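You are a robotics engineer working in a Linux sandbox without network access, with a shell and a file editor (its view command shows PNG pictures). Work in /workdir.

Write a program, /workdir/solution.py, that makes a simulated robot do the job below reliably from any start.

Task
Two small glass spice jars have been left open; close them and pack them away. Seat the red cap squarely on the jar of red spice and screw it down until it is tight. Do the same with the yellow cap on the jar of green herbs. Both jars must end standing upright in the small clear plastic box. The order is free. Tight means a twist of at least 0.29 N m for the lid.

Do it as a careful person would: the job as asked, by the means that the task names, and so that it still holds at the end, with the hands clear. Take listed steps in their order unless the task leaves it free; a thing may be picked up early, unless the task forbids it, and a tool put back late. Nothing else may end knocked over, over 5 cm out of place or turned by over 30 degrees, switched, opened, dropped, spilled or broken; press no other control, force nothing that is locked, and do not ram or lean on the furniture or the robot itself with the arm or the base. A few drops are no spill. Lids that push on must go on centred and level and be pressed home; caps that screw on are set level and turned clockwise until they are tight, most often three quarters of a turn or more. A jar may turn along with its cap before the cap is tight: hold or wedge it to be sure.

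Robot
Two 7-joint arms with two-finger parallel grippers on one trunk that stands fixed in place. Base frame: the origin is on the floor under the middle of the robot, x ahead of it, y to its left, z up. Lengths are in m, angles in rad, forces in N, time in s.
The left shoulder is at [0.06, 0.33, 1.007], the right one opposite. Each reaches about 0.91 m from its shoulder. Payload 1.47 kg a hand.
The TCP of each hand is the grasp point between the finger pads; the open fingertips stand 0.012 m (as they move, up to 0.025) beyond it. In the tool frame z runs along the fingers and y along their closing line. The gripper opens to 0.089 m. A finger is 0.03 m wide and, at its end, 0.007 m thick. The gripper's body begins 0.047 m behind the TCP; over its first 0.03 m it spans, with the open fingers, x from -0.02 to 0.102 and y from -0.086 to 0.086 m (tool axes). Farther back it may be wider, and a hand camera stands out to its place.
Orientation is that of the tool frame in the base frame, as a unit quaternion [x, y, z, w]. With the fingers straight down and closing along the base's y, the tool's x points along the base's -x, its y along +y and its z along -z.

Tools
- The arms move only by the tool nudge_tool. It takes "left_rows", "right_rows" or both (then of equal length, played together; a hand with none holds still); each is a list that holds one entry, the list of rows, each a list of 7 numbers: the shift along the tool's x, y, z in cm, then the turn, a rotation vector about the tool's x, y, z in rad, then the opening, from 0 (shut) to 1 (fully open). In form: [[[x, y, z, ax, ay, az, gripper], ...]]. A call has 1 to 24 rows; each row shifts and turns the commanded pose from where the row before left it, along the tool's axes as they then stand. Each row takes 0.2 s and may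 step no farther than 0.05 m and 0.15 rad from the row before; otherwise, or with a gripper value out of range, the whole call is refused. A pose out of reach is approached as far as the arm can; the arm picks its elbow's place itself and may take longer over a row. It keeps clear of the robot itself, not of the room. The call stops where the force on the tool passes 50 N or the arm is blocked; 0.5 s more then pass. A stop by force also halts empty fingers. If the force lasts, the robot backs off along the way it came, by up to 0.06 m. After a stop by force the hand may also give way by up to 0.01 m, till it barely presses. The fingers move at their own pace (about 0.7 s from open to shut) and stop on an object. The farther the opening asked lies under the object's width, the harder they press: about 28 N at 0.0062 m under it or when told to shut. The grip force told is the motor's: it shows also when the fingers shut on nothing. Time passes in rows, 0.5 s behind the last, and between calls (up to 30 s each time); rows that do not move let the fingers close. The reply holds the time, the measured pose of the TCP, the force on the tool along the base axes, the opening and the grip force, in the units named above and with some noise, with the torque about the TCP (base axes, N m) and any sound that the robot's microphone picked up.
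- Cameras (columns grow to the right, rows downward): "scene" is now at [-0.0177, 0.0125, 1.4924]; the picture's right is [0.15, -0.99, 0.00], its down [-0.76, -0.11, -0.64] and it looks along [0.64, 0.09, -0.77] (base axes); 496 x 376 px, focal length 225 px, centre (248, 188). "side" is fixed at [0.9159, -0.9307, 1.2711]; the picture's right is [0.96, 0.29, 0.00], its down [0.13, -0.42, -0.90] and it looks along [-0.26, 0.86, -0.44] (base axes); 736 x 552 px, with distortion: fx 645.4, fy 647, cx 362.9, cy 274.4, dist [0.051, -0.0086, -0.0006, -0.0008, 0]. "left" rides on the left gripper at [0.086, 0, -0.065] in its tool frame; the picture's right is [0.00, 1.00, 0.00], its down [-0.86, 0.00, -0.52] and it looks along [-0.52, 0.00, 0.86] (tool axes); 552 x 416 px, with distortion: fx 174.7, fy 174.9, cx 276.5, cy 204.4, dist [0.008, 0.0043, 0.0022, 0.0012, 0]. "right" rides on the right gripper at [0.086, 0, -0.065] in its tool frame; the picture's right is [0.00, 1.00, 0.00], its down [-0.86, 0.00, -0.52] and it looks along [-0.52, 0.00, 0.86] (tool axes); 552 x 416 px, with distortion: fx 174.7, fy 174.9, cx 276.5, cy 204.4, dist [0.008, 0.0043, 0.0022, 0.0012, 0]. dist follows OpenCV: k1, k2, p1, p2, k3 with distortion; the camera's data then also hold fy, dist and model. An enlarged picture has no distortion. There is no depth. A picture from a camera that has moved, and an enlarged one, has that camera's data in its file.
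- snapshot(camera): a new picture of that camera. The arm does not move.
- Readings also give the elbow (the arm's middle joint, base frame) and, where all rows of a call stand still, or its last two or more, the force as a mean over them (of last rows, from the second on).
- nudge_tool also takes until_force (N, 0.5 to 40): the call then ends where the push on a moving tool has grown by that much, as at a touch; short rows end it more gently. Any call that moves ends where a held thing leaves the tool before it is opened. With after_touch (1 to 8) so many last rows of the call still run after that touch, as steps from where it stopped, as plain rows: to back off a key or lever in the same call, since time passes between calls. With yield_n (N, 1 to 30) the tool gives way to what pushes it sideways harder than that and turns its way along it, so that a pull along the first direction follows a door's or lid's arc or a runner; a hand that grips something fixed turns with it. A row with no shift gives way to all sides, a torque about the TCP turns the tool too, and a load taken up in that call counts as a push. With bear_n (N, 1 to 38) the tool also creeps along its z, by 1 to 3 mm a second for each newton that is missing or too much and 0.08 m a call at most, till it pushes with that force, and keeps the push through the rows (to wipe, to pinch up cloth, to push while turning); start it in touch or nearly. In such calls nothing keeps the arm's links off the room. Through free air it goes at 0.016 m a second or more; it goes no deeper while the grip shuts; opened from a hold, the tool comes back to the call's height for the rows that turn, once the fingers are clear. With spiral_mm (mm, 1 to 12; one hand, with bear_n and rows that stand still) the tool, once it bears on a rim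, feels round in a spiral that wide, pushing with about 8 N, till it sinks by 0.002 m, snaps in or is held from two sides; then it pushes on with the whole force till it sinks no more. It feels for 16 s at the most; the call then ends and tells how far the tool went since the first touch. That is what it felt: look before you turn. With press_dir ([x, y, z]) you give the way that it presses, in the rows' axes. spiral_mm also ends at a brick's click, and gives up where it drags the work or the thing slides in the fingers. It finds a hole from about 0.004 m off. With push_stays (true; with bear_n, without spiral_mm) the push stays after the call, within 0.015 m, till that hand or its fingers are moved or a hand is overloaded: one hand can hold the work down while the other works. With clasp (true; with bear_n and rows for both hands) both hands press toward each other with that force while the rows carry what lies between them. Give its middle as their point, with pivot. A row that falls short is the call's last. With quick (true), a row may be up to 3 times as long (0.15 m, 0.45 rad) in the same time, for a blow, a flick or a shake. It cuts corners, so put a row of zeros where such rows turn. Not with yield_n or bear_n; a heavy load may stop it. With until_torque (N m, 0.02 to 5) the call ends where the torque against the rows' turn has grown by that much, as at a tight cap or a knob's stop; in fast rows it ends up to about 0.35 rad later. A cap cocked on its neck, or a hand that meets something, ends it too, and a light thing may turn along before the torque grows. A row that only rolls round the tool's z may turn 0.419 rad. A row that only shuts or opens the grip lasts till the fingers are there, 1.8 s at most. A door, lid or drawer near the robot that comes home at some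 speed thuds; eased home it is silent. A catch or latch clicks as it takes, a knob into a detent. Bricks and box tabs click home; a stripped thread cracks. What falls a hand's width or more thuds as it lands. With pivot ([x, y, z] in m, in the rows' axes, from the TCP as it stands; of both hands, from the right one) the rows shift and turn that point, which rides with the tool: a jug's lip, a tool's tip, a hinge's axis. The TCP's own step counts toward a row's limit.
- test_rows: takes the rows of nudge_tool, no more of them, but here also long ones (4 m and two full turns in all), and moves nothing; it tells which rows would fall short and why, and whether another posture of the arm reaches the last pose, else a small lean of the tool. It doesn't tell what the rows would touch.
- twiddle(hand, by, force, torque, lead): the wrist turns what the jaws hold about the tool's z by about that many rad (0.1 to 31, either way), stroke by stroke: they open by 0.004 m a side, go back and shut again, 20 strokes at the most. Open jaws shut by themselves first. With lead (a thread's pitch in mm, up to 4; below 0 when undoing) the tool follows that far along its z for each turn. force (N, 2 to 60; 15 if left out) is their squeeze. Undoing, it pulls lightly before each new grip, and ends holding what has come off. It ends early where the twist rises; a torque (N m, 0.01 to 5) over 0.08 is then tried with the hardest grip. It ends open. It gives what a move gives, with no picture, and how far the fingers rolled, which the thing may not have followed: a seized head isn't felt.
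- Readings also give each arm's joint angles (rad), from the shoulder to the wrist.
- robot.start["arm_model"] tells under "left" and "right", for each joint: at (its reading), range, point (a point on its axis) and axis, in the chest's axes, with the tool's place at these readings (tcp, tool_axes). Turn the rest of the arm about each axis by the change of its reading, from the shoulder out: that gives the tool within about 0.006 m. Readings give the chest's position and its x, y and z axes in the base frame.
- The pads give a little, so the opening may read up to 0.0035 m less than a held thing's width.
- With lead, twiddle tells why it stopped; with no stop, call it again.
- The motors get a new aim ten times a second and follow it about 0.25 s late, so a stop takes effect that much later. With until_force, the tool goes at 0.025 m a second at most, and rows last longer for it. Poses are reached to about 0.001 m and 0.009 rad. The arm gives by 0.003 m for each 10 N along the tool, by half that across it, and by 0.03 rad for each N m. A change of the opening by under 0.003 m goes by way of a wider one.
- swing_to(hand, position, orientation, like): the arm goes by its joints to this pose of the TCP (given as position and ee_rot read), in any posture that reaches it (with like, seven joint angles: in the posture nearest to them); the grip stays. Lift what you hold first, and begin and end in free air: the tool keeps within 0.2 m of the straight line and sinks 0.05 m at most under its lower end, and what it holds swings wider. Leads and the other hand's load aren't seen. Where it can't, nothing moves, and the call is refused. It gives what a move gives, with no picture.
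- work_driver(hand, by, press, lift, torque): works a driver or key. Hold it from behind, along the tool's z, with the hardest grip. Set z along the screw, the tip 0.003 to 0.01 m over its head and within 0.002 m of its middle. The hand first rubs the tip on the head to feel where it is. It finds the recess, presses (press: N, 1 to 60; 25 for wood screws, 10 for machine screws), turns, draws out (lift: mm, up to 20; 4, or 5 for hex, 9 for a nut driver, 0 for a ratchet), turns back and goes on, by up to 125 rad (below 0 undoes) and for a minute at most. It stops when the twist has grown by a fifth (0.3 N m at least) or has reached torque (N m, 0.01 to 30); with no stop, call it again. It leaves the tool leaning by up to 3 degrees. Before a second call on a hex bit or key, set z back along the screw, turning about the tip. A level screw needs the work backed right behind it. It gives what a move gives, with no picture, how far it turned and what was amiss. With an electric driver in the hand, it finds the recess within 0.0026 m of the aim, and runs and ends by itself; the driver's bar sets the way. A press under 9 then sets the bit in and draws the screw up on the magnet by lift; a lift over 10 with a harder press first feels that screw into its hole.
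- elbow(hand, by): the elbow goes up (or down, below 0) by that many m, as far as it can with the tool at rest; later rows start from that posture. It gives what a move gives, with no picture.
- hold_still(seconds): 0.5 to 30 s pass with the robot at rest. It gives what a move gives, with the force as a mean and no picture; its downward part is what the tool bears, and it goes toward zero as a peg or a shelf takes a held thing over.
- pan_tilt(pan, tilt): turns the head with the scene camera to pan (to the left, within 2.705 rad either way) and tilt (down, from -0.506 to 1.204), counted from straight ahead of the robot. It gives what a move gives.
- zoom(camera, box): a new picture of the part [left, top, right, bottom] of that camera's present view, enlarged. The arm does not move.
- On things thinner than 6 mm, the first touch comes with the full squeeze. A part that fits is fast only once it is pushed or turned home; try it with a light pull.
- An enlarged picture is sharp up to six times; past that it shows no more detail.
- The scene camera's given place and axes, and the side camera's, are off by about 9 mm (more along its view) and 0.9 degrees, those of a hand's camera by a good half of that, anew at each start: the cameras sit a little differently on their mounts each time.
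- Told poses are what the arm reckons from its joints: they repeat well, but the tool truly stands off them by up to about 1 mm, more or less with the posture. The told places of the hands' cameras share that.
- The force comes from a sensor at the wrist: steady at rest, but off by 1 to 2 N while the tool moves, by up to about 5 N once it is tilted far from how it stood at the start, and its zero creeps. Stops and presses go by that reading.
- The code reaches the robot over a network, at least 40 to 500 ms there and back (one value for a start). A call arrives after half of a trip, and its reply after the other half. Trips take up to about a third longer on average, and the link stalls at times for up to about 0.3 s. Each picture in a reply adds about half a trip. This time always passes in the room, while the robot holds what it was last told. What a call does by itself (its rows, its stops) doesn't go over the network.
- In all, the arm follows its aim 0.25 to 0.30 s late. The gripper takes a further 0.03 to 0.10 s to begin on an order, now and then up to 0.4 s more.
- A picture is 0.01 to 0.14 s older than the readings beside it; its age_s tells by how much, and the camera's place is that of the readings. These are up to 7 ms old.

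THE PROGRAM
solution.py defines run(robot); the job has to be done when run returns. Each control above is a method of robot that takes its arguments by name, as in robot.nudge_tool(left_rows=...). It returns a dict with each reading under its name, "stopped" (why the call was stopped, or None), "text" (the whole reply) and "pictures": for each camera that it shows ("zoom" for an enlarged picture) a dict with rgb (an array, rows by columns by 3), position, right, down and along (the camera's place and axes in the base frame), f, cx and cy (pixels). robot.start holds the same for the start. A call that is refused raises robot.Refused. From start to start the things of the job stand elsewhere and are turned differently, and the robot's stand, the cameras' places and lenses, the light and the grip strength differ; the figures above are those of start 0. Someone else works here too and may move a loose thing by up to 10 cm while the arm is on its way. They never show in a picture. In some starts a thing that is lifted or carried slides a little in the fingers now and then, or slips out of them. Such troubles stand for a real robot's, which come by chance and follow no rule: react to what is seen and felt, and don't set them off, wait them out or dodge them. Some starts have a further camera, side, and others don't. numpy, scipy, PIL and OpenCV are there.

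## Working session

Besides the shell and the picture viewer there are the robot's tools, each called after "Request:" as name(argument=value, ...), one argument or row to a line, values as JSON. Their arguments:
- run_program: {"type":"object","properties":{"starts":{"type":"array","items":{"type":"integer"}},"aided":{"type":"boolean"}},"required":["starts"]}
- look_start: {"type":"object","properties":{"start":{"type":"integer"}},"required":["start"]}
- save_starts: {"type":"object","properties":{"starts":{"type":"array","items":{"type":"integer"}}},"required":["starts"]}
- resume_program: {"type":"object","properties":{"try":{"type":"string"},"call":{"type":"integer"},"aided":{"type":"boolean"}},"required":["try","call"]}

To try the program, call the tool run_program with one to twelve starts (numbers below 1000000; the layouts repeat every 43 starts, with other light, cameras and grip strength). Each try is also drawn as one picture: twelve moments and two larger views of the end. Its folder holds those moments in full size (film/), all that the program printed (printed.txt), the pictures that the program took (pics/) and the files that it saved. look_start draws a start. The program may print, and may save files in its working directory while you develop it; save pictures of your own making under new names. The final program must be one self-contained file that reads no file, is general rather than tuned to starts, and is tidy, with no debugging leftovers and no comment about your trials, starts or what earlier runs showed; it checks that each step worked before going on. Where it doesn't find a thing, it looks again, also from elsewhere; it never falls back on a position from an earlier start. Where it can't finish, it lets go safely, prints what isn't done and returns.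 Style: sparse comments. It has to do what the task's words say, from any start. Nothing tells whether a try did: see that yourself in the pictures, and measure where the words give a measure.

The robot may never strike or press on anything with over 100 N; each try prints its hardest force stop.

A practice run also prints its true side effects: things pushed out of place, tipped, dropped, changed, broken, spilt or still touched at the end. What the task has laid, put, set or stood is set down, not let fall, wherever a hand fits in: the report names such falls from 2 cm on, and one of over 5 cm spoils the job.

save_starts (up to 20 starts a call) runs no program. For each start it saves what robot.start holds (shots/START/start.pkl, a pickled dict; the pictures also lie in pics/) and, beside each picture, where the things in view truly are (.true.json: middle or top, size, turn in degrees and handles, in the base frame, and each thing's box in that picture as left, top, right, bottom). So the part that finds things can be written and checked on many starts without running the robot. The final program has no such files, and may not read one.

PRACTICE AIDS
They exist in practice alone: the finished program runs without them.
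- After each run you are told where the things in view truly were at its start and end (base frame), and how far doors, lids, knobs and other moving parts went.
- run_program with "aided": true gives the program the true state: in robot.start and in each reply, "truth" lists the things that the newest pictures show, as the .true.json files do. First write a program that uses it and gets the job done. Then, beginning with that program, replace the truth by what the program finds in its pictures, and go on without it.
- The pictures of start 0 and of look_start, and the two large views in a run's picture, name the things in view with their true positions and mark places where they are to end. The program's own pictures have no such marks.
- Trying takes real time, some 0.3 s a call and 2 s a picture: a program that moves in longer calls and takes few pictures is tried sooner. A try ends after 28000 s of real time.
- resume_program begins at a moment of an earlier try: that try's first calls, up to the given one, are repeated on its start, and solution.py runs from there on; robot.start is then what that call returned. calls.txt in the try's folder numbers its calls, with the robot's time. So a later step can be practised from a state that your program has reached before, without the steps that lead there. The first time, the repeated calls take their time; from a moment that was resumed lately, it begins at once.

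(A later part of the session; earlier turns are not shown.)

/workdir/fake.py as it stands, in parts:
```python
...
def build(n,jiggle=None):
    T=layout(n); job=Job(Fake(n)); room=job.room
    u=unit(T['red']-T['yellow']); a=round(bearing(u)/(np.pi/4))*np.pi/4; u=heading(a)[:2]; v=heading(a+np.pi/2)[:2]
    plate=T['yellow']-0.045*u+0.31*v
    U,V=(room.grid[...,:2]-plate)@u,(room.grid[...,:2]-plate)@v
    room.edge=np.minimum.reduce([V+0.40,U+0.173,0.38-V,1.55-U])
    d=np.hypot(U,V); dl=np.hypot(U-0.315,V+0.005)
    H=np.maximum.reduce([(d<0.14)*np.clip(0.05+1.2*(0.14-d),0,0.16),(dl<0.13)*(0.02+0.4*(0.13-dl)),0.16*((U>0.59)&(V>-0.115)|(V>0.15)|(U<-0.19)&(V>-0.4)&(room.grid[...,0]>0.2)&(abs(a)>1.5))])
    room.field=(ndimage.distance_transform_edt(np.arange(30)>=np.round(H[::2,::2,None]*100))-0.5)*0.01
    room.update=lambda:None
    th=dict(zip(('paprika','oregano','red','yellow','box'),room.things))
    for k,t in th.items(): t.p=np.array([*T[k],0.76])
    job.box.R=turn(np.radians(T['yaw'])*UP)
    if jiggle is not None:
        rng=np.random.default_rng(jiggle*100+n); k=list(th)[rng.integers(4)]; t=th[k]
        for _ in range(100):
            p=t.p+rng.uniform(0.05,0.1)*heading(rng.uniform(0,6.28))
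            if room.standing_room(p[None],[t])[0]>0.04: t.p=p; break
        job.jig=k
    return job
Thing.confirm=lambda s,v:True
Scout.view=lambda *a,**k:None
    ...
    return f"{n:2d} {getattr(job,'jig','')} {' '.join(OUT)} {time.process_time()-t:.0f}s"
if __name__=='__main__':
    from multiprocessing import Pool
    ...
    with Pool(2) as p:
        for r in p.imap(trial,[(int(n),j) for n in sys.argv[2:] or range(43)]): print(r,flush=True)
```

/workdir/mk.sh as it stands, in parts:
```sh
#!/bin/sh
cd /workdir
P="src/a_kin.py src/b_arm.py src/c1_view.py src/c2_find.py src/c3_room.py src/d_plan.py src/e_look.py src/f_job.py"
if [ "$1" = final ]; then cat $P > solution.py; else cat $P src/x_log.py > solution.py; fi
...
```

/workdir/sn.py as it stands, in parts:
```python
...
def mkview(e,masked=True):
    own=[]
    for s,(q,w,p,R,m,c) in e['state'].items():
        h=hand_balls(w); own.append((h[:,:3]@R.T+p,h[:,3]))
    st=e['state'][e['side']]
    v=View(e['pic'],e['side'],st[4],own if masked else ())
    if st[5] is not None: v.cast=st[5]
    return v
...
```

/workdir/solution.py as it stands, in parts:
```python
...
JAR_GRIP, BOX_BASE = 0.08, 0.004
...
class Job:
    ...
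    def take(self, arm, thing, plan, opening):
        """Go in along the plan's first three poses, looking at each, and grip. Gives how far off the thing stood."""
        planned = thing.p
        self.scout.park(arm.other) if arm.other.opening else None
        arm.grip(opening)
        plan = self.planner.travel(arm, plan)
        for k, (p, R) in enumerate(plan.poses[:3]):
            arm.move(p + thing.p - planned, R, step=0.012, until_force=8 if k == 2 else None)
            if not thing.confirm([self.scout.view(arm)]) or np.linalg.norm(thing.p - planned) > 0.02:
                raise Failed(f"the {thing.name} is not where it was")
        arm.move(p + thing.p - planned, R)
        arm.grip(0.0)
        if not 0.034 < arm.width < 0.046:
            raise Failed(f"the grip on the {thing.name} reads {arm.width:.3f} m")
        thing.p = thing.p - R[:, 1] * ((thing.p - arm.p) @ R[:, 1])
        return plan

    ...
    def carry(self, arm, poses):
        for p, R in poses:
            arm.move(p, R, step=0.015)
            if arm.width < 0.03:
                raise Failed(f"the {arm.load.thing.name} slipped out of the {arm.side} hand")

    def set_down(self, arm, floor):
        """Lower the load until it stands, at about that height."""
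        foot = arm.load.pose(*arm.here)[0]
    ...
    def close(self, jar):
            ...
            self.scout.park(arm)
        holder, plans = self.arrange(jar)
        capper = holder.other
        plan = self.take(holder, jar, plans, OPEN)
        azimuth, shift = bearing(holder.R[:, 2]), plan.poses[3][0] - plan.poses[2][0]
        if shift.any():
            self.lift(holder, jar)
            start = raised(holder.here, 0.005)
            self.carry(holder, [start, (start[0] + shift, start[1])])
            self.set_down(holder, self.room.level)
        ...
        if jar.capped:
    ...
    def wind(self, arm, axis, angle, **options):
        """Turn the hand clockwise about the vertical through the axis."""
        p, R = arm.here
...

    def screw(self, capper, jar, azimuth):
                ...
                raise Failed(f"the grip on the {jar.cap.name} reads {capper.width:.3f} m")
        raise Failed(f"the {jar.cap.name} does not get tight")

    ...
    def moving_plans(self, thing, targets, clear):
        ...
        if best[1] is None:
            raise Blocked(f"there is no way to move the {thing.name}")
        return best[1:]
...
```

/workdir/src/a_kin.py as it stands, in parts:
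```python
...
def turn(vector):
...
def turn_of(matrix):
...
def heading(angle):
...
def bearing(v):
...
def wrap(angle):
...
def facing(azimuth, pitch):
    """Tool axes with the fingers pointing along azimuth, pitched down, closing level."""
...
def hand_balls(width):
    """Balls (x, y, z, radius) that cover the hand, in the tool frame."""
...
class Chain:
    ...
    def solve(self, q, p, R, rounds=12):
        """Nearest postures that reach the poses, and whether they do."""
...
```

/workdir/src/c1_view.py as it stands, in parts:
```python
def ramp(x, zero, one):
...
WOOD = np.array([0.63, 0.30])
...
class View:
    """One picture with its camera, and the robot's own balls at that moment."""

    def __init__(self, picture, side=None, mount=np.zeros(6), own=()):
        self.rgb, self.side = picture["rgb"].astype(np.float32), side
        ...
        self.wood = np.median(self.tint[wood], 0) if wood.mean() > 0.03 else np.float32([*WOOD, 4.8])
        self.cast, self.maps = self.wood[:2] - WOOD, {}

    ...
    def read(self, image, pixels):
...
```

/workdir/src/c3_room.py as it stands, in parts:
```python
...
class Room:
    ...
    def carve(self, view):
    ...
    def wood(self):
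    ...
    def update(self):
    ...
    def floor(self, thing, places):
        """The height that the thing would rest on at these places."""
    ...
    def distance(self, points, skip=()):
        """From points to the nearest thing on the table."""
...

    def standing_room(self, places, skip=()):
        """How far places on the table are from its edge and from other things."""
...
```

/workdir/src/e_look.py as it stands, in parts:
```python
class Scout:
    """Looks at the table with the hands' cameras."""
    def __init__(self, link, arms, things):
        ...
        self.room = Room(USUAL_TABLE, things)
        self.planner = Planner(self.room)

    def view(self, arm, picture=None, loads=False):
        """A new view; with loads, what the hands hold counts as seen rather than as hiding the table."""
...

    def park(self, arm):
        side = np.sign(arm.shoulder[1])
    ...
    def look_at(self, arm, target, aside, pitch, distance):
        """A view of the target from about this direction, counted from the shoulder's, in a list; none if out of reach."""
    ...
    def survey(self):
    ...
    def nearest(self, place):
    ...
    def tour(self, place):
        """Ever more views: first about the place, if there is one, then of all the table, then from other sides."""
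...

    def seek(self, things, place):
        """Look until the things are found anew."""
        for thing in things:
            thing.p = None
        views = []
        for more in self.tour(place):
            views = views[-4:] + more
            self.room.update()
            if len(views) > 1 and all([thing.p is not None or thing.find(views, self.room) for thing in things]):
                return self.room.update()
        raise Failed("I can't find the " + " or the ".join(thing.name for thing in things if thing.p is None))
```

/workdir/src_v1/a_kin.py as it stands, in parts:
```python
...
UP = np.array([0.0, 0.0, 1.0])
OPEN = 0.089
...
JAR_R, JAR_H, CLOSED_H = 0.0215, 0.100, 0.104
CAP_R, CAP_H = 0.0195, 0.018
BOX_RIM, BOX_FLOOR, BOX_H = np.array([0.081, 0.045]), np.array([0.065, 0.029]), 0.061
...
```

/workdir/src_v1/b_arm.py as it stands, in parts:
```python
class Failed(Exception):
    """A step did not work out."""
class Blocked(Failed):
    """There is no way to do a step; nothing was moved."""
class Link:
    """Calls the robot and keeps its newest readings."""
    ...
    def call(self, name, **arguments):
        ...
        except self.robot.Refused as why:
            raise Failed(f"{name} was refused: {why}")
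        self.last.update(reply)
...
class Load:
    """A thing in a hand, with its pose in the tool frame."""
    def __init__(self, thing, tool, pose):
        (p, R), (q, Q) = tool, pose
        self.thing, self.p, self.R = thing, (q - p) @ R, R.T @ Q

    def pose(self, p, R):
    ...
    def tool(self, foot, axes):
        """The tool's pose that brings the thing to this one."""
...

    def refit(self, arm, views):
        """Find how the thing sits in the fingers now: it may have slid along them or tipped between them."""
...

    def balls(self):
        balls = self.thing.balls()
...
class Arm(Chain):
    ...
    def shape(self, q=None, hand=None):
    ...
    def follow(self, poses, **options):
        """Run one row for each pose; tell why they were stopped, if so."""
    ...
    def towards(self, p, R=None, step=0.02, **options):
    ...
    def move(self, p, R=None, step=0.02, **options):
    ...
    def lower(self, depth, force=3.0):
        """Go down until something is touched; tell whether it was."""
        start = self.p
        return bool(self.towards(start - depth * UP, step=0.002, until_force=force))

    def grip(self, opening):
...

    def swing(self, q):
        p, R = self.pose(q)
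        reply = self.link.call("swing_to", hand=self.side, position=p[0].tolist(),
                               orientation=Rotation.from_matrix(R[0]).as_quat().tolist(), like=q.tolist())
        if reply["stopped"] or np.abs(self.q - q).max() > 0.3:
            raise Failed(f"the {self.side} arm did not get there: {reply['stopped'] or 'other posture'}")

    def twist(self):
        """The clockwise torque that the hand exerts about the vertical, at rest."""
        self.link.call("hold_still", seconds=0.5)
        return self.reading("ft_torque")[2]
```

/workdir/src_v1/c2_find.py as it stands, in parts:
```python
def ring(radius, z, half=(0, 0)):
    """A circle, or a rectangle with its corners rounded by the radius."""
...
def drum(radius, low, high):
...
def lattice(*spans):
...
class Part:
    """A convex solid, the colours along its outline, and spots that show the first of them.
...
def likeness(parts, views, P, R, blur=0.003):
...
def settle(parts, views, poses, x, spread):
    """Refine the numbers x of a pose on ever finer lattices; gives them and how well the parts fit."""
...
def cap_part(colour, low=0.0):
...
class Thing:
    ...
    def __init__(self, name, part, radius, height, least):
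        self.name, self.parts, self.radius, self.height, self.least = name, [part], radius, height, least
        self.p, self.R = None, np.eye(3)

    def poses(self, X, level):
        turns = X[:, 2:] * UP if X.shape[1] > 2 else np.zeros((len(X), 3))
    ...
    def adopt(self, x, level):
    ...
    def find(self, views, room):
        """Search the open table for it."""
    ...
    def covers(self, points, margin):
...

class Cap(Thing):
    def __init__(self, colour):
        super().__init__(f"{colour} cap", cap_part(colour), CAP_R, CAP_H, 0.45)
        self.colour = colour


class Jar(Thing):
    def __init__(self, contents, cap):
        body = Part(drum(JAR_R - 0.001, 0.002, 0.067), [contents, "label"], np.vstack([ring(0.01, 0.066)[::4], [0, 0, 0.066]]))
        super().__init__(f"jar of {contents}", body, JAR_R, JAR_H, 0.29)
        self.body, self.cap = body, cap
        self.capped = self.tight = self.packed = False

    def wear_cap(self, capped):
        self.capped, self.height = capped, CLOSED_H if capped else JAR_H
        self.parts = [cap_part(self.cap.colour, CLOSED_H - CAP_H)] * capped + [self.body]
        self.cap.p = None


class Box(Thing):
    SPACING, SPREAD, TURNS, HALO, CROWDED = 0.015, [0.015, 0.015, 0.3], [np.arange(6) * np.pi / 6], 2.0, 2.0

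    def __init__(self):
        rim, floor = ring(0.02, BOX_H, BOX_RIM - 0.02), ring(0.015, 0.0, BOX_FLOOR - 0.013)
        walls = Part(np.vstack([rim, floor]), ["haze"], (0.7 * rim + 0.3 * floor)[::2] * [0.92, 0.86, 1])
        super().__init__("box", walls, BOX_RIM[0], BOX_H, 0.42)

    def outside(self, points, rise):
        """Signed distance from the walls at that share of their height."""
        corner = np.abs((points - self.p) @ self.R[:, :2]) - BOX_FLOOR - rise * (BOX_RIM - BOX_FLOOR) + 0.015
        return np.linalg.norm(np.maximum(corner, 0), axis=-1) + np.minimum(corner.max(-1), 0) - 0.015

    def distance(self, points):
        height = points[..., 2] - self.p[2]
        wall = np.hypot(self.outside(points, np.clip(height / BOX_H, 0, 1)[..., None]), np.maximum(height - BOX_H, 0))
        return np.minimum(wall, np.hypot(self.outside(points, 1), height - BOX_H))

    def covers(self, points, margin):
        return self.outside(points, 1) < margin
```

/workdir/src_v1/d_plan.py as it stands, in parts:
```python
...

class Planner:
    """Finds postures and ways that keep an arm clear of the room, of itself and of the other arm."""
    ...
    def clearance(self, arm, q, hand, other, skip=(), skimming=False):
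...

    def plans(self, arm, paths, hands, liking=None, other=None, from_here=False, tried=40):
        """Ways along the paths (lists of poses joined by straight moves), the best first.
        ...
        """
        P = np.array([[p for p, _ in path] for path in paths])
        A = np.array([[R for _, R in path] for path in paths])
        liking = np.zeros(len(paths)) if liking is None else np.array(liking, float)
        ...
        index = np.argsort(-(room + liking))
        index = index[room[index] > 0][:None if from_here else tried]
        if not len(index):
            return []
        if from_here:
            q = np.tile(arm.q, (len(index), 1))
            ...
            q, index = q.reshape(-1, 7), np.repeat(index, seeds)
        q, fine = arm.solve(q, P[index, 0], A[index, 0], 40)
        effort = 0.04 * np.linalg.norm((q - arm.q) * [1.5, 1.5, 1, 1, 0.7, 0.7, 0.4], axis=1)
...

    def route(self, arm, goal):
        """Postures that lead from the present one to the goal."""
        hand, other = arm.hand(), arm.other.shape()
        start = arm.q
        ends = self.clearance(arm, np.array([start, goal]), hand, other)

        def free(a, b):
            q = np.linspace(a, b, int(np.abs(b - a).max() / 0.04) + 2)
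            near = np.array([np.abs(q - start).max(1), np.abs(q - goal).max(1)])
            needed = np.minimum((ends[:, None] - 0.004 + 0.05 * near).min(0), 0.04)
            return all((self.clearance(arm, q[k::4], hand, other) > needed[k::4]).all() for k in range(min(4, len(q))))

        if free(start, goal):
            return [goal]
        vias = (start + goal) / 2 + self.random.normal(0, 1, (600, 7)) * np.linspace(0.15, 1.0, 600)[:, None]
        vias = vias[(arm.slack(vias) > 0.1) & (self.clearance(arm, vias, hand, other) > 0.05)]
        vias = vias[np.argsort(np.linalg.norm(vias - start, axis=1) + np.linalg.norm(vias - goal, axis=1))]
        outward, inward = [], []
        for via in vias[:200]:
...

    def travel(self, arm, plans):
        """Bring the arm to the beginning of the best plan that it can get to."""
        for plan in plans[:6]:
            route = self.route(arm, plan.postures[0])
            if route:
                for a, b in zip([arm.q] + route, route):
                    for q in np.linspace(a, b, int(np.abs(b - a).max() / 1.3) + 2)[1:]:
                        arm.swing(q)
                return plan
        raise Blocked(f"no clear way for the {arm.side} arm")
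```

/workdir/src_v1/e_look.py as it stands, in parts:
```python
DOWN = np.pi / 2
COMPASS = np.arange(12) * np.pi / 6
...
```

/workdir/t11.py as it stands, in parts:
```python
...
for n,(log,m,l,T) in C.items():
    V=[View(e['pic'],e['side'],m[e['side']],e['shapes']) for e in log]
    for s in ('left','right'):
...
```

```bash
cd /workdir && python3 - <<'E'
def sub(path, *pairs):
    s=open(path).read()
    for a,b in zip(pairs[::2],pairs[1::2]):
        if isinstance(a,tuple):
            i=s.index(a[0]); j=s.index(a[1],i) if a[1] else len(s); s=s[:i]+b+s[j:]
        else:
            assert a in s,(path,a); s=s.replace(a,b)
    open(path,'w').write(s)
import inspect
open('ed.py','w').write('''def sub(path, *pairs):
    path='/workdir/'+path; s=open(path).read()
    for a,b in zip(pairs[::2],pairs[1::2]):
        if isinstance(a,tuple):
            i=s.index(a[0]); j=s.index(a[1],i) if a[1] else len(s); s=s[:i]+b+s[j:]
        else:
            assert a in s,(path,a); s=s.replace(a,b)
    open(path,'w').write(s)
''')
sub('src/b_arm.py',
'''self.thing, self.p, self.R = thing, (q - p) @ R, R.T @ Q
''','''self.thing, self.p, self.R, self.trail = thing, (q - p) @ R, R.T @ Q, []
''',
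('    def refit(','    def balls('),'''    def refit(self, arm, view):
        """Find how the thing sits in the fingers now: it may have slid along them or tipped between them."""
        p, R = arm.here
        pivot = self.p + self.R[:, 2] * np.clip(-self.p @ self.R[:, 2], 0, self.thing.height)

        def local(X):
            tips = turn(X[:, 3:] * [0, 1, 0])
            return pivot + tips @ (self.p - pivot) + X[:, :3], tips @ self.R

        def poses(X):
            feet, axes = local(X)
            return p + feet @ R.T, R @ axes

        x = settle(self.thing.parts, [view], poses, np.zeros(4), [0.01, 0.004, 0.01, 0.2])[None]
        seen = likeness(self.thing.parts, [view], *poses(x)) > self.thing.least
        if seen:
            self.p, self.R = (stack[0] for stack in local(x))
        return seen

''',
'''        start = self.p
        return bool(self.towards(start - depth * UP, step=0.002, until_force=force))
''','''        return bool(self.towards(self.p - depth * UP, step=0.002, until_force=force))
''')

sub('src/c2_find.py',
'''        self.p, self.R = None, np.eye(3)

''','''        self.p, self.R, self.moves = None, np.eye(3), 0

''',
'''    def confirm(self, views, room):
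        """Refine its place, if the views show it about where it is thought to be."""
        return self.adopt(*self.fit(views, room, [*self.middle[:2], bearing(self.R[:, 1]) - np.pi / 2, self.tilt]))
''','''    def stance(self):
        return [*self.middle[:2], bearing(self.R[:, 1]) - np.pi / 2, self.tilt]

    def confirm(self, views, room):
        """Refine its place, if the views show it about where it is thought to be."""
        return self.adopt(*self.fit(views, room, self.stance()))

    def strayed(self, views, room):
        """Whether the views show it somewhere else instead."""
        if self.fit(views, room, self.stance())[0] > 0.8 * self.least:
            return False
        fit, p, _ = self.search(views, room, self.tilt, self.p)
        return fit > 1.2 * self.least and np.linalg.norm(p - self.p) > 0.02
''',
('class Cap(Thing):','class Box('),'''class Cap(Thing):
    TILTS = [0, np.pi / 2]

    def __init__(self, colour):
        super().__init__(f"{colour} cap", [cap_part(colour)], CAP_R, CAP_H, 0.45)
        self.colour = colour

    def grips(self):
        """Pitch, height and depth of the grips that suit it, the best first."""
        grips = [(pitch, 0.0025 + 0.01 * np.sin(pitch) + 0.015 * np.cos(pitch), 0.014) for pitch in (DOWN, 1.15, 0.85, 0.55)]
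        return grips if self.tilt < 2 else [(pitch - np.pi, CAP_H - height, depth) for pitch, height, depth in grips]


class Jar(Thing):
    TILTS = [0, np.pi / 2]

    def __init__(self, contents, cap):
        self.body = Part(drum(JAR_R - 0.001, 0.002, 0.067), [contents, "label"], np.vstack([ring(0.01, 0.066)[::4], [0, 0, 0.066]]))
        super().__init__(f"jar of {contents}", [self.body, Rim()], JAR_R, JAR_H, 0.29)
        self.cap, self.capped, self.tight, self.turned, self.setbacks = cap, False, False, 0.0, 0

    def wear_cap(self, capped):
        self.capped, self.height = capped, CLOSED_H if capped else JAR_H
        self.parts = [cap_part(self.cap.colour, CLOSED_H - CAP_H), self.body] if capped else [self.body, Rim()]
        if capped:
            self.cap.p = None

    def grips(self):
        heights = [0.052] if not self.upright else [0.068, 0.093] if self.tight else [0.066]
        return [(pitch, height, 0.01) for pitch in (DOWN, 1.15, 0.85, 0.6, 0.42, 0.28) for height in heights]

    def mouth(self, view):
        """The middle of its rim, as this close view shows it."""
        def poses(X):
            return X, np.tile(np.eye(3), (len(X), 1, 1))

        return settle([Rim()], [view], poses, self.p, [0.006, 0.006, 0.002]) + JAR_H * UP


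''')

sub('src/c3_room.py',
('    def standing_room(',None),'''    def free_places(self, thing):
        """Places where the thing could stand, and how far they are from the table's edge and from other things."""
        places = self.grid[::6, ::6][self.edge[::6, ::6] > 0.05]
        room = np.minimum(self.read(self.edge, places), self.distance(places + 0.015 * UP, [thing]))
        free = (room > 0.045) & (self.floor(thing, places) == self.level)
        return places[free], room[free]
''')

sub('src/d_plan.py',
'''class Planner:''','''def by_path(plans):
    """The plans in groups that follow the same path."""
    return [[plan for plan in plans if plan.index == index] for index in dict.fromkeys(plan.index for plan in plans)]


class Planner:''',
'''other=None, from_here=False, tried=40):''','''other=None, tried=40):''',
'''        P = np.array([[p for p, _ in path] for path in paths])
''','''        if not paths:
            return []
        P = np.array([[p for p, _ in path] for path in paths])
''',
'[:None if from_here else tried]','[:tried]',
('        if from_here:','        q, fine = arm.solve(q, P[index, 0]'),'''        seeds = max(16, min(60, 500 // len(index)))
        q = self.random.uniform(0.8 * arm.low, 0.8 * arm.high, (len(index), seeds, 7))
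        q[:, 0], q[:, 1:4] = arm.q, arm.q + self.random.normal(0, 0.5, (len(index), 3, 7))
        q, index = q.reshape(-1, 7), np.repeat(index, seeds)
''',
('    def route(','        if free(start, goal):'),'''    def route(self, arm, goal):
        """Postures that lead from the present one to the goal, with the hand above whatever is as tall as a jar."""
        hand, other, start = arm.hand(), arm.other.shape(), arm.q

        def margins(q):
            centres, radii = arm.balls(q, hand)
            height = (centres[..., 2] - radii)[:, self.LINKS:].min(1) - self.room.level
            return np.array([self.clearance(arm, q, hand, other), height - JAR_H + 0.02])

        ends = margins(np.array([start, goal]))

        def free(a, b):
            q = np.linspace(a, b, int(np.abs(b - a).max() / 0.04) + 2)
            near = np.array([np.abs(q - start).max(1), np.abs(q - goal).max(1)])
            needed = np.minimum((ends[..., None] - 0.004 + 0.05 * near).min(1), 0.04)
            return all((margins(q[k::4]) > needed[:, k::4]).all() for k in range(min(4, len(q))))

''',
'(self.clearance(arm, vias, hand, other) > 0.05)','(margins(vias).min(0) > 0.05)',
('    def travel(',None),'''    def travel(self, arm, plans):
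        """Bring the arm to the beginning of the best plan that it can get to."""
        missed = []
        for plan in plans:
            goal = plan.postures[0]
            if len(missed) > 7 or any(np.abs(goal - q).max() < 0.3 for q in missed):
                continue
            route = self.route(arm, goal)
            if route:
                steps = [np.linspace(a, b, int(np.abs(b - a).max() / 1.3) + 2)[1:] for a, b in zip([arm.q] + route, route)]
                if all(arm.swing(q) for q in np.vstack(steps)):
                    return plan
            missed.append(goal)
        raise Blocked(f"there is no clear way for the {arm.side} arm")
''')
sub('src/b_arm.py',
('    def swing(','    def twist('),'''    def swing(self, q):
        """Go to the posture by the joints; tell whether the arm got there."""
        p, R = self.pose(q)
        try:
            reply = self.link.call("swing_to", hand=self.side, position=p[0].tolist(),
                                   orientation=Rotation.from_matrix(R[0]).as_quat().tolist(), like=q.tolist())
        except Blocked:
            return False
        if reply["stopped"]:
            raise Failed(f"the {self.side} arm was stopped: {reply['stopped']}")
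        return np.abs(self.q - q).max() < 0.3

''',
'raise Failed(f"{name} was refused','raise Blocked(f"{name} was refused')

sub('src/e_look.py',
('    def view(','    def park('),'''    def view(self, arm, picture=None):
        """A new view of the table; what the arms hide is left out."""
        picture = picture or self.link.call("snapshot", camera=arm.side)["pictures"][arm.side]
        view = View(picture, arm.side, arm.mount, arm.cast, [each.shape() for each in self.arms])
        self.room.carve(view)
        return view

    def close_up(self, arm):
        """A new view of what is between the fingers."""
        return View(self.link.call("snapshot", camera=arm.side)["pictures"][arm.side], arm.side, arm.mount, arm.cast)

    def check(self, views, thing, expected):
        """Make sure that the thing stands about where expected, and that nothing near it has been moved."""
        if not thing.confirm(views, self.room) or np.linalg.norm(thing.p - expected) > 0.018:
            raise Failed(f"the {thing.name} is not where it was")
        for other in self.near(thing.p):
            if other is not thing and other.strayed(views, self.room):
                raise Failed(f"the {other.name} has been moved")

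    def near(self, place):
        return [thing for thing in self.things if thing.p is not None and np.linalg.norm(thing.p - place) < 0.25]

''',
('    def seek(',None),'''    def seek(self, things, place):
        """Look until the things are found anew, upright or not."""
        views = []
        for more in self.tour(place):
            views = views[-4:] + more
            self.room.update()
            if len(views) > 1:
                things = [thing for thing in things if not thing.find(views, self.room, thing.TILTS)]
            if not things:
                break
        for thing in things:
            thing.p = None
        self.room.update()
''')
sub('src/c1_view.py',
'mount=np.zeros(6), own=()):','mount=np.zeros(6), cast=None, own=()):',
'self.cast, self.maps = self.wood[:2] - WOOD, {}','self.cast, self.maps = self.wood[:2] - WOOD if cast is None else cast, {}')
sub('sn.py',"View(e['pic'],e['side'],st[4],own if masked else ())","View(e['pic'],e['side'],st[4],st[5],own if masked else ())")
sub('t11.py',"m[e['side']],e['shapes'])","m[e['side']],None,e['shapes'])")
E
cat > src/f_job.py <<'E'


HOLD = 0.175, 0.0474, 0.009
CAP_GRIP, HOVER, SEATED, STROKE = 0.0265, 0.139, 0.088, 0.6
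TIGHT, ENOUGH = 0.38, 0.33
WIDE, LOOSE = 0.066, 0.053
SKIM, OVER_RIM = 0.016, BOX_H + 0.025


def way_in(p, R):
    """Three poses that lead to this one."""
    level = np.hypot(*R[:2, 2])
    steps = (0.08 + 0.02 * level, 0.07 + 0.04 * level), (0.055, 0.01 * level), (0, 0)
    return [(p - back * R[:, 2] + up * UP, R) for back, up in steps]


def gripping(foot, axes, pitch, height, depth):
    """The way in, from behind the thing's x axis, to a grip on it."""
    R = axes @ facing(0, pitch)
    return way_in(foot + height * axes[:, 2] - depth * R[:, 2], R)


def over(place, height, azimuth):
    return place + height * UP, facing(azimuth, DOWN)


def apart_on_table(places, place):
    return np.linalg.norm((places - place)[..., :2], axis=-1)


def best_of(places, likings, count):
    return [(places[i], likings[i]) for i in np.argsort(-likings)[:count]]


class Hands:
    """Takes things, carries them and sets them down."""

    def __init__(self, arms, scout):
        self.arms, self.scout, self.planner = arms, scout, scout.planner

    room = property(lambda self: self.scout.room)

    def take(self, arm, thing, plans, opening):
        """Go in along a plan's first three poses, looking on the way, and grip."""
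        p0, R0 = thing.p, thing.R

        def adapted(p, R):
            return thing.p + thing.R @ R0.T @ (p - p0), thing.R @ R0.T @ R

        arm.grip(opening)
        plan = self.planner.travel(arm, plans)
        for pose in plan.poses[:2]:
            arm.move(*adapted(*pose))
            self.scout.check([self.scout.view(arm)], thing, p0)
        arm.move(*adapted(*plan.poses[2]), step=0.012, until_force=8)
        arm.shut_on(thing)
        thing.p = thing.p - arm.R[:, 1] * ((thing.middle - arm.p) @ arm.R[:, 1])
        return plan

    def lift(self, arm, thing, height):
        arm.load, thing.p = Load(thing, arm.here, (thing.p, thing.R)), None
        arm.load.trail.append(arm.here)
        self.carry(arm, [(arm.p + height * UP, arm.R)])

    def carry(self, arm, poses):
        for p, R in poses:
            arm.move(p, R, step=0.015)
            if not arm.holds():
                raise Failed(f"the {arm.load.thing.name} slipped out of the {arm.side} hand")
            arm.load.trail.append((p, R))

    def set_down(self, arm, floor):
        """Lower the load until it rests, at about that height, and let go of it."""
        def gap():
            balls = arm.load.balls()
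            return (arm.p[2] + balls[:, :3] @ arm.R[2] - balls[:, 3]).min() - floor

        thing = arm.load.thing
        if gap() > 0.02:
            arm.move(arm.p - (gap() - 0.015) * UP, step=0.005, until_force=6)
        if not arm.lower(gap() + 0.012) or not arm.holds() or gap() > 0.012:
            raise Failed(f"the {thing.name} did not come to rest where it should")
        pose = arm.load.pose(*arm.here)
        arm.load = None
        self.withdraw(arm)
        return pose

    def withdraw(self, arm):
        if arm.holds():
            arm.grip(arm.width + 0.011)
        for pose in way_in(*arm.here)[1::-1]:
            arm.move(*pose, step=0.012)

    def let_go(self, arm):
        """Take any load back the way it came, and get the hand clear of the table."""
        if arm.load and arm.holds():
            home, *trail = arm.load.trail
            for pose in trail[::-1]:
                arm.move(*pose, step=0.015)
            self.set_down(arm, self.room.floor(arm.load.thing, home[0][None])[0])
        arm.load = None
        if arm.p[2] < self.room.level + 0.14:
            self.withdraw(arm)

    def routes(self, load, start, goal, clear):
        """Ways for the load from one pose to another: low at first, then up to the clear height, over and down."""
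        away = (start[0] - goal[0]) * [1, 1, 0]
        far = np.linalg.norm(away)
        vias = [goal[0] + min(near, 0.8 * far) * heading(bearing(away) + swerve)
                for near, swerve in ((0.14, 0), (0.2, 0), (0.14, 0.7), (0.14, -0.7), (0.22, 0.7), (0.22, -0.7))]
        for via in vias + [goal[0] + away]:
            for low in (SKIM, 0.045, OVER_RIM, CLOSED_H + 0.025):
                high = max(low, clear)
                feet = (start[0] + low * UP, start[1]), (via + low * UP, goal[1]), (via + high * UP, goal[1]), (goal[0] + high * UP, goal[1])
                lengths = apart_on_table(start[0], via), apart_on_table(goal[0], via)
                yield [load.tool(*foot) for foot in feet], -(2 + 6 * lengths[0]) * low - 6 * lengths[1] * high - 0.3 * (sum(lengths) - far)

    def ways(self, arm, thing, grip, targets, clear):
        """Plans for this arm and grip, with the thing's pose at the end of each."""
        wide, loose = (hand_balls(WIDE), (thing,)), (hand_balls(2 * thing.radius + 0.01), (thing,))
        half_steps = np.arange(24) * np.pi / 12
        tilt = np.pi / 2 if thing.tilt > 2 else 0.0
        X = lattice([0], [0], half_steps, [tilt])
        rests = [(foot, axes @ turn(roll * UP)) for foot, axes in zip(*thing.poses(X, 0)) for roll in {0, 2 * tilt}]
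        goals = [(place + foot, axes) for place, _ in targets for foot, axes in rests]
        likings = np.repeat([liking for _, liking in targets], len(rests))
        ends = by_path(self.planner.plans(arm, [gripping(*goal, *grip) for goal in goals], [loose] * 3, likings))[:6]
        if not ends:
            return []
        starts = [(thing.p, thing.R @ turn(roll * UP)) for roll in half_steps]
        paths, likes, poses = [], [], []
        for first, *_ in by_path(self.planner.plans(arm, [gripping(*start, *grip) for start in starts], [wide] * 3))[:8]:
            load = Load(thing, first.poses[2], starts[first.index])
            laden = np.vstack([hand_balls(2 * thing.radius), load.balls()]), (thing,)
            for last, *_ in ends:
                spin = np.linalg.norm(turn_of(first.poses[2][1].T @ last.poses[2][1]))
                for route, liking in self.routes(load, starts[first.index], goals[last.index], clear):
                    paths.append(first.poses + route + last.poses[::-1])
                    likes.append(liking + likings[last.index] - likings.max() - 0.06 * spin)
                    poses.append(goals[last.index])
        if not paths:
            return []
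        plans = self.planner.plans(arm, paths, [wide] * 3 + [loose] + [laden] * 3 + [loose] * 3, likes)
        for plan in plans:
            plan.goal, plan.merit = poses[plan.index], min(plan.ease, 0.6) + likes[plan.index]
        return plans

    def transfer_plans(self, thing, targets, clear):
        """An arm, and its ways to move a thing to one of the targets, which are places with likings."""
        options = []
        for rank, grip in enumerate(thing.grips()):
            for arm in self.arms:
                plans = self.ways(arm, thing, grip, targets, clear)
                options += [(plans[0].merit - 0.01 * rank, plans[0].ease, arm, plans)] if plans else []
            if options and max(options, key=first_of)[1] > 0.5 - 0.03 * rank:
                break
        if not options:
            raise Blocked(f"there is no way to move the {thing.name}")
        return max(options, key=first_of)[2:]

    def transfer(self, thing, targets, into=None):
        """Move a thing to one of the targets, on the table or in the box."""
        thing.moves += 1
        arm, plans = self.transfer_plans(thing, targets, OVER_RIM if into else SKIM)
        plan = self.take(arm, thing, plans, WIDE)
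        (foot, axes), seen = plan.goal, into and into.p
        self.lift(arm, thing, plan.poses[3][0][2] - plan.poses[2][0][2])
        views = []
        self.carry(arm, plan.poses[4:5])
        for pose in plan.poses[5:7]:
            self.carry(arm, [pose])
            if into:
                self.scout.check([self.scout.view(arm)], into, seen)
        foot = foot + (into.p - seen if into else 0)
        arm.load.refit(arm, self.scout.close_up(arm))
        held = arm.load.pose(*arm.here)
        self.carry(arm, [arm.load.tool([*foot[:2], held[0][2]], turn(np.cross(held[1][:, 2], axes[:, 2])) @ held[1])])
        self.set_down(arm, self.room.floor(thing, foot[None])[0])
        thing.p, thing.R = foot, turn(bearing(axes[:, 2]) * UP) @ turn([0, np.arccos(np.clip(axes[2, 2], -1, 1)), 0])
        self.scout.check([self.scout.view(arm)], thing, foot)
        self.room.update()


class Capping:
    """One hand holds a jar on the table from the side, the other sets the cap on and screws it down."""

    def __init__(self, hands):
        self.hands, self.scout, self.planner = hands, hands.scout, hands.planner

    room = property(lambda self: self.scout.room)

    def plans(self, capper, jar, place, azimuth, fetch, other=None):
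        """Ways to work over the jar at that place, if need be after fetching the cap."""
        cap = jar.cap
        work = [over(place, HOVER, azimuth)] + [over(place, SEATED + CAP_GRIP, azimuth + a) for a in (0, -STROKE, STROKE, 0)]
        work.append(over(place, 0.19, azimuth))
        loose = [(hand_balls(LOOSE), (jar, cap))] * 6
        if not fetch:
            return self.planner.plans(capper, [work[-1:] + work], loose[:1] + loose, other=other)
        paths, liking = [], []
        for pick, side, height in lattice(COMPASS, [0, -0.8, 0.8, -1.6, 1.6], [CAP_GRIP + SKIM, HOVER, 0.19]):
            beside = place + 0.09 * heading(azimuth + side)
            paths.append(way_in(*over(cap.p, CAP_GRIP, pick)) + [
                over(cap.p, height, pick), over(beside, height, azimuth), over(beside, max(height, HOVER), azimuth), *work])
            liking.append(-2 * height - 0.03 * abs(wrap(pick - azimuth)) - np.linalg.norm(beside - cap.p))
        wide, shut = (hand_balls(WIDE), (cap,)), (hand_balls(2 * CAP_R), (cap,))
        load = Load(cap, over(cap.p, CAP_GRIP, 0), (cap.p, cap.R))
        laden = np.vstack([shut[0], load.balls()]), (cap,)
        return self.planner.plans(capper, paths, [wide] * 3 + [shut, laden, laden] + loose, liking, other)

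    def holds(self, jar, targets, fetch):
        """Ways to hold the jar at one of the targets so that the other hand can cap it: ease, holder, plans, place."""
        hands, options = [(hand_balls(OPEN), (jar,) if fetch else (jar, jar.cap))] * 3, []
        for holder in self.hands.arms:
            capper = holder.other
            if fetch and apart_on_table(jar.cap.p, capper.shoulder) > 0.72:
                continue
            choices = [(place, azimuth, liking - ramp(apart_on_table(place, capper.shoulder), 0.665, 0.72))
                       for place, liking in targets if apart_on_table(place, capper.shoulder) < 0.72
                       for azimuth in bearing(place - holder.shoulder) + np.linspace(-2, 2, 21)]
            paths = [gripping(place, turn(azimuth * UP), *HOLD) for place, azimuth, _ in choices]
            for plans in by_path(self.planner.plans(holder, paths, hands, [choice[2] for choice in choices]))[:4]:
                place, azimuth, liking = choices[plans[0].index]
                cappings = self.plans(capper, jar, place, azimuth, fetch, holder.shape(plans[0].postures[2], hand_balls(2 * JAR_R)))
                if cappings:
                    ease = min(plans[0].ease, cappings[0].ease, 0.6)
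                    options.append((ease + 0.5 * liking, ease, holder, plans, place))
                    if ease == 0.6:
                        break
        return [option[1:] for option in sorted(options, key=first_of, reverse=True)]

    def stations(self, jar):
        """Roomy places for the jar, with likings."""
        places, room = self.room.free_places(jar)
        shift = apart_on_table(places, jar.p)
        likings = 0.4 * ramp(room, 0.04, 0.11) - 2 * shift
        return best_of(places[shift > 0.025], likings[shift > 0.025], 120)

    def cap_places(self, jar, holder, plan):
        """Places from which the cap is easy to fetch while the jar is held so."""
        places, room = self.room.free_places(jar.cap)
        centres, radii = holder.shape(plan.postures[2], hand_balls(OPEN))
        gap = (apart_on_table(places[:, None], centres) - radii).min(1)
        likings = (ramp(gap, 0.02, 0.12) + 0.4 * ramp(room, 0.04, 0.1) - apart_on_table(places, jar.cap.p)
                   - 2 * apart_on_table(places, jar.p) - 2 * ramp(apart_on_table(places, holder.other.shoulder), 0.65, 0.72))
        return best_of(places, likings, 6)

    def next_step(self, jars):
        """The jar to go on with, and the step: to cap it, or first to move its cap or itself to where there is room."""
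        def cap_it(jar):
            for ease, holder, plans, _ in self.holds(jar, [(jar.p, 0)], not jar.capped)[:1]:
                yield ease, lambda: self.close(jar, holder, plans)

        def move_cap(jar):
            for ease, holder, plans, _ in [] if jar.capped else self.holds(jar, [(jar.p, 0)], False)[:1]:
                yield ease - 0.17 * (1 + jar.cap.moves), lambda: self.hands.transfer(jar.cap, self.cap_places(jar, holder, plans[0]))

        def move_jar(jar):
            for ease, _, _, place in self.holds(jar, self.stations(jar), False)[:1]:
                yield ease - 0.22 * (1 + jar.moves), lambda: self.hands.transfer(jar, [(place, 0)])

        options = []
        for way, enough in ((cap_it, 0.43), (move_cap, 0.38), (move_jar, 0.38)):
            for jar in jars:
                options += [(merit - 0.1 * jar.setbacks, merit, jar, step) for merit, step in way(jar)]
                if options and max(options, key=first_of)[0] > enough - 1e-6:
                    return max(options, key=first_of)[2:]
        if not options:
            raise Blocked("there is no room to cap a jar")
        return max(options, key=first_of)[2:]

    def close(self, jar, holder, plans):
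        capper, hands = holder.other, self.hands
        hands.take(holder, jar, plans, OPEN)
        azimuth = bearing(holder.R[:, 2])
        plans = self.plans(capper, jar, jar.p, azimuth, not jar.capped)
        if jar.capped:
            capper.grip(LOOSE)
            self.planner.travel(capper, plans)
            capper.move(*over(jar.p, SEATED + CAP_GRIP, azimuth), step=0.01, until_force=8)
            capper.shut_on(jar.cap)
        else:
            mouth = jar.mouth(self.scout.close_up(holder))
            plan = hands.take(capper, jar.cap, plans, WIDE)
            hands.lift(capper, jar.cap, plan.poses[3][0][2] - plan.poses[2][0][2])
            hands.carry(capper, plan.poses[4:7])
            self.seat(capper, jar, mouth)
        self.screw(capper, jar, azimuth)
        capper.grip(WIDE)
        capper.move(*over(jar.p, 0.19, azimuth))
        self.scout.park(capper)
        hands.withdraw(holder)

    def seat(self, capper, jar, mouth):
        """Line the cap up with the jar's mouth in the holder's view, and feel it on."""
        load = capper.load

        def sunk():
            return mouth[2] - load.pose(*capper.here)[0][2]

        for _ in range(3):
            for _ in range(3):
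                if not load.refit(capper, self.scout.close_up(capper.other)):
                    raise Failed(f"the {jar.cap.name} is not to be seen over the jar")
                foot, axes = load.pose(*capper.here)
                capper.move(*load.tool(mouth + 0.008 * UP, turn(np.cross(axes[:, 2], UP)) @ axes), step=0.005)
                if apart_on_table(foot, mouth) < 0.001 and axes[2, 2] > np.cos(0.04):
                    break
            capper.lower(0.026, 2.5)
            if sunk() < 0.007:
                capper.follow([capper.here] * 6, bear_n=6, spiral_mm=6)
            if not capper.holds():
                raise Failed(f"the {jar.cap.name} slipped out of the {capper.side} hand")
            if sunk() > 0.007:
                foot = capper.p + capper.R @ (load.p * [1, 0, 1])
                jar.p, jar.turned, capper.load = np.append(foot[:2], jar.p[2]), 0.0, None
                return jar.wear_cap(True)
            capper.move(capper.p + (sunk() + 0.01) * UP)
        raise Failed(f"the {jar.cap.name} does not go on")

    def wind(self, arm, axis, angle, **options):
        """Turn the hand clockwise about the vertical through the axis."""
        p, R = arm.here
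        n = int(abs(angle) / 0.1) + 1
        spins = [turn(-angle * k / n * UP) for k in range(1, n + 1)]
        return arm.follow([(axis + spin @ (p - axis), spin @ R) for spin in spins], **options)

    def screw(self, capper, jar, azimuth):
        def left_to_turn():
            return wrap(bearing(capper.R[:, 0]) - azimuth) + STROKE

        rest = capper.twist()
        for _ in range(12):
            before = left_to_turn()
            self.wind(capper, jar.p, before, bear_n=5, until_torque=0.12)
            twist, firm = capper.twist() - rest, 0
            while twist < TIGHT and firm < 6 and left_to_turn() > 0.02:
                self.wind(capper, jar.p, np.clip(0.5 * (TIGHT - twist), 0.025, min(0.1, left_to_turn())))
                twist = capper.twist() - rest
                firm += twist > ENOUGH
            jar.turned += before - left_to_turn()
            if twist >= TIGHT or firm > 2:
                jar.tight = True
                return
            capper.grip(LOOSE)
            capper.move(*over(jar.p, SEATED + CAP_GRIP, azimuth + STROKE))
            rest = capper.twist()
            capper.shut_on(jar.cap)
        raise Failed(f"the {jar.cap.name} does not get tight")


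class Job:
    def __init__(self, robot):
        link = Link(robot)
        self.arms = left, right = Arm(link, "left"), Arm(link, "right")
        left.other, right.other = right, left
        self.jars, self.box = [Jar("spice", Cap("red")), Jar("herbs", Cap("yellow"))], Box()
        self.scout = Scout(link, self.arms, [*self.jars, *(jar.cap for jar in self.jars), self.box])
        self.hands = Hands(self.arms, self.scout)
        self.capping = Capping(self.hands)

    room = property(lambda self: self.scout.room)

    def packed(self, jar):
        return jar.p is not None and self.box.p is not None and jar.upright and self.box.covers(jar.p, -0.015)

    def needs(self, jar):
        return [self.box, jar] + [jar.cap] * (not jar.capped)

    def park(self):
        for arm in sorted(self.arms, key=lambda arm: -arm.p[2]):
            self.scout.park(arm)

    def slots(self):
        """Free places in the box, with likings: the far end is best filled first."""
        box = self.box
        along = box.R[:, 0] * np.sign(box.R[:, 0] @ (box.p - self.scout.nearest(box.p).shoulder))
        taken = [(jar.p - box.p) @ along for jar in self.jars if self.packed(jar)]
        offsets = [(0.036, 0.0), (0.027, -0.05), (0.018, -0.2), (-0.036, -0.3), (-0.027, -0.35), (-0.018, -0.5)]
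        if taken:
            offsets = [(o, 6 * abs(o - taken[0])) for o, _ in offsets if abs(o - taken[0]) > 0.05]
        return [(box.p + o * along + BOX_BASE * UP, liking) for o, liking in offsets]

    def set_aside(self, thing, towards):
        """Stand the thing on a roomy place of the table."""
        places, room = self.room.free_places(thing)
        likings = 0.6 * ramp(room, 0.04, 0.11) - 2 * apart_on_table(places, towards)
        self.hands.transfer(thing, best_of(places, likings, 40)[::4])

    def pack(self, jar):
        box = self.box
        self.scout.check(self.scout.look_at(self.scout.nearest(box.p), box.p, 0, 1.1, 0.3), box, box.p)
        self.room.update()
        self.park()
        self.hands.transfer(jar, self.slots(), box)

    def next_step(self, jars):
        for jar in jars:
            for thing in self.needs(jar):
                if not thing.upright:
                    return jar, lambda: self.set_aside(thing, thing.middle)
        for jar in jars:
            if jar.tight:
                return jar, lambda: self.pack(jar)
        return self.capping.next_step(jars)

    def recover(self, place):
        """Free the hands, and look anew at all that is near the place or missing."""
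        for arm in sorted(self.arms, key=lambda arm: -arm.p[2]):
            self.hands.let_go(arm)
        self.park()
        near = self.scout.near(place)
        needed = dict.fromkeys(thing for jar in self.jars for thing in self.needs(jar))
        self.scout.seek([thing for thing in needed if thing.p is None or thing in near], place)

    def work(self):
        self.scout.survey()
        missing = [thing for thing in self.scout.things if thing.p is None]
        if missing:
            self.scout.seek(missing, None)
        for _ in range(30):
            self.park()
            jars = [jar for jar in self.jars if not (jar.tight and self.packed(jar)) and jar.setbacks < 6
                    and all(thing.p is not None for thing in self.needs(jar))]
            if not jars:
                return
            jar, step = self.next_step(jars)
            try:
                step()
            except Failed as why:
                print(f"Trying again: {why}.")
                jar.setbacks += 1
                self.recover(self.scout.focus)


def run(robot):
    Job(robot).work()
E
python3 - <<'E'
import sys; sys.path.insert(0,'/workdir')
from ed import sub
sub('src/b_arm.py','    def swing(','''    def holds(self):
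        return self.opening == 0 and self.width > 0.03

    def shut_on(self, thing):
        self.grip(0.0)
        if not 0.034 < self.width < 0.046:
            raise Failed(f"the grip on the {thing.name} reads {self.width:.3f} m")

    def swing(''')
sub('src/f_job.py','''        arm.grip(opening)
        plan = self''','''        self.scout.focus = thing.p
        arm.grip(opening)
        plan = self''','''        views = []
        self.carry''','''        self.carry''',
'''            arm.move(p, R, step=0.015)
            if not arm.holds():
''','''            try:
                arm.move(p, R, step=0.015)
            finally:
                self.scout.focus = np.append(arm.p[:2], self.room.level)
            if not arm.holds():
''')
sub('src/e_look.py','''        self.planner = Planner(self.room)
''','''        self.planner, self.focus = Planner(self.room), None
''','''        if not thing.confirm(views, self.room) or''','''        self.focus = expected
        if not thing.confirm(views, self.room) or''')
sub('fake.py',
"room.standing_room(p[None],[t])[0]>0.04","min(room.read(room.edge,p[None])[0],room.distance(p[None]+0.015*UP,[t])[0])>0.035 and not job.box.covers(p,0.02)",
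('Thing.confirm=','if __name__'),'''Scout.check=lambda *a:None
Scout.view=Scout.close_up=Scout.survey=lambda *a,**k:None
Jar.mouth=lambda s,v:s.p+JAR_H*UP
def _lower(s,depth,force=0): s.move(s.p-(depth-0.012+0.006*(force<3))*UP); return True
Arm.lower=_lower
def _screw(s,c,jar,az): jar.tight=True
Capping.screw=_screw
Load.refit=lambda *a:True
def _rec(s,place): raise Failed('recover')
Job.recover=_rec
OUT=[]
print_=print
def print(*a): OUT.append(str(a))
def wrap_(cls,name,after):
    f=getattr(cls,name)
    def g(s,*a,**k):
        r=f(s,*a,**k); OUT.append(after(s,r,*a,**k)); return r
    setattr(cls,name,g)
def _t(s,r,arm,th,*a):
    R=r.poses[2][1]; m=f"{th.name.split()[-1 if 'jar' in th.name else 0][:3]}:{arm.side[0]}{np.degrees(np.arcsin(np.clip(-R[2,2],-1,1))):.0f}"
    if hasattr(r,'goal'): m+=f"h{(r.poses[2][0][2]-.76)*1000:.0f}>{apart_on_table(r.goal[0],th.p)*100:.0f}cm^{(r.poses[3][0][2]-r.poses[2][0][2])*100:.0f}"
    return m+f"({r.ease:.2f})"
wrap_(Hands,'take',_t)
wrap_(Job,'pack',lambda *a:'|')
def trial(a):
    n,j=a; job=build(n,j); OUT.clear(); t=time.process_time()
    try: job.work()
    except Failed as e:
        import traceback; OUT.append(f'FAILED {e} '+'>'.join(f.name for f in traceback.extract_tb(e.__traceback__) if f.name not in('g','trial')))
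    return f"{n:2d} {getattr(job,'jig','')} {' '.join(OUT)} {time.process_time()-t:.0f}s"
''',"print(r,flush","print_(r,flush")
E
OMP_NUM_THREADS=1 timeout 570 python3 fake.py - 4 10 20 25 29 39 1 3 5 0 32 33
```

```text
 4  her:r10(1.00) yel:l90(1.00) her:r66h77>40cm^2(0.57) | spi:l10(0.84) red:r90(0.65) spi:r49h101>37cm^2(0.00) | 56s
10  red:l66h31>34cm^9(0.97) spi:r10(0.97) red:l90(0.64) spi:r66h77>39cm^2(0.58) | yel:l90h26>23cm^2(0.38) her:l10(1.00) yel:r90(1.00) her:r66h102>46cm^2(0.64) | 115s
20  spi:l66h75>12cm^2(0.57) spi:l10(0.81) red:r90(0.85) spi:r90h78>43cm^2(0.90) | her:r90h76>12cm^2(0.64) yel:r90h26>32cm^9(0.81) her:l10(0.82) yel:r90(0.99) her:r66h102>37cm^2(0.36) | 139s
25  spi:l90h76>11cm^2(1.00) her:l90h76>7cm^2(1.00) her:r10(0.89) yel:l90(0.61) her:r90h78>51cm^5(0.56) | red:l90h26>22cm^2(0.67) spi:l10(0.58) red:r90(0.16) spi:r90h103>25cm^13(0.60) | 119s
29  her:r10(0.94) yel:l90(0.69) her:r66h77>39cm^2(0.89) | spi:l10(1.00) red:r90(0.74) spi:r66h102>26cm^2(0.38) | 42s
39  her:l10(1.00) yel:r90(0.78) her:r49h76>45cm^2(0.62) | spi:l10(0.75) red:r90(0.59) spi:r34h99>37cm^2(0.39) | 58s
 1  her:l10(0.64) yel:r90(0.53) her:r90h78>38cm^2(0.85) | spi:l10(1.00) red:r90(0.51) spi:r90h103>26cm^2(0.36) | 81s
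 3  her:r10(0.82) yel:l90(0.67) her:r66h77>28cm^5(0.61) | red:l66h31>24cm^2(0.60) spi:r90h76>4cm^2(0.58) spi:l10(1.00) red:r90(0.41) spi:r66h102>19cm^2(0.67) | 72s
 5  yel:l66h31>16cm^2(0.63) her:l10(0.89) yel:r90(1.00) her:r90h78>50cm^5(0.90) | spi:l10(0.90) red:r90(1.00) spi:r90h103>44cm^2(0.37) | 99s
 0  spi:l10(1.00) red:r90(1.00) spi:r49h76>55cm^2(0.49) | her:r10(0.53) yel:l90(0.63) ('Trying again: there is no way to move the jar of herbs.',) FAILED recover work>_rec 29s
32  spi:l10(1.00) red:r90(0.88) spi:r66h77>34cm^2(0.90) | yel:l66h31>14cm^2(0.52) her:l10(0.89) yel:r90(0.71) her:r49h76>55cm^2(0.24) | 59s
33  her:r10(1.00) yel:l90(0.88) her:r49h101>51cm^2(0.78) | spi:l66h75>16cm^2(1.00) spi:l10(1.00) red:r90(0.88) ('Trying again: there is no way to move the jar of spice.',) FAILED recover work>_rec 31s
```

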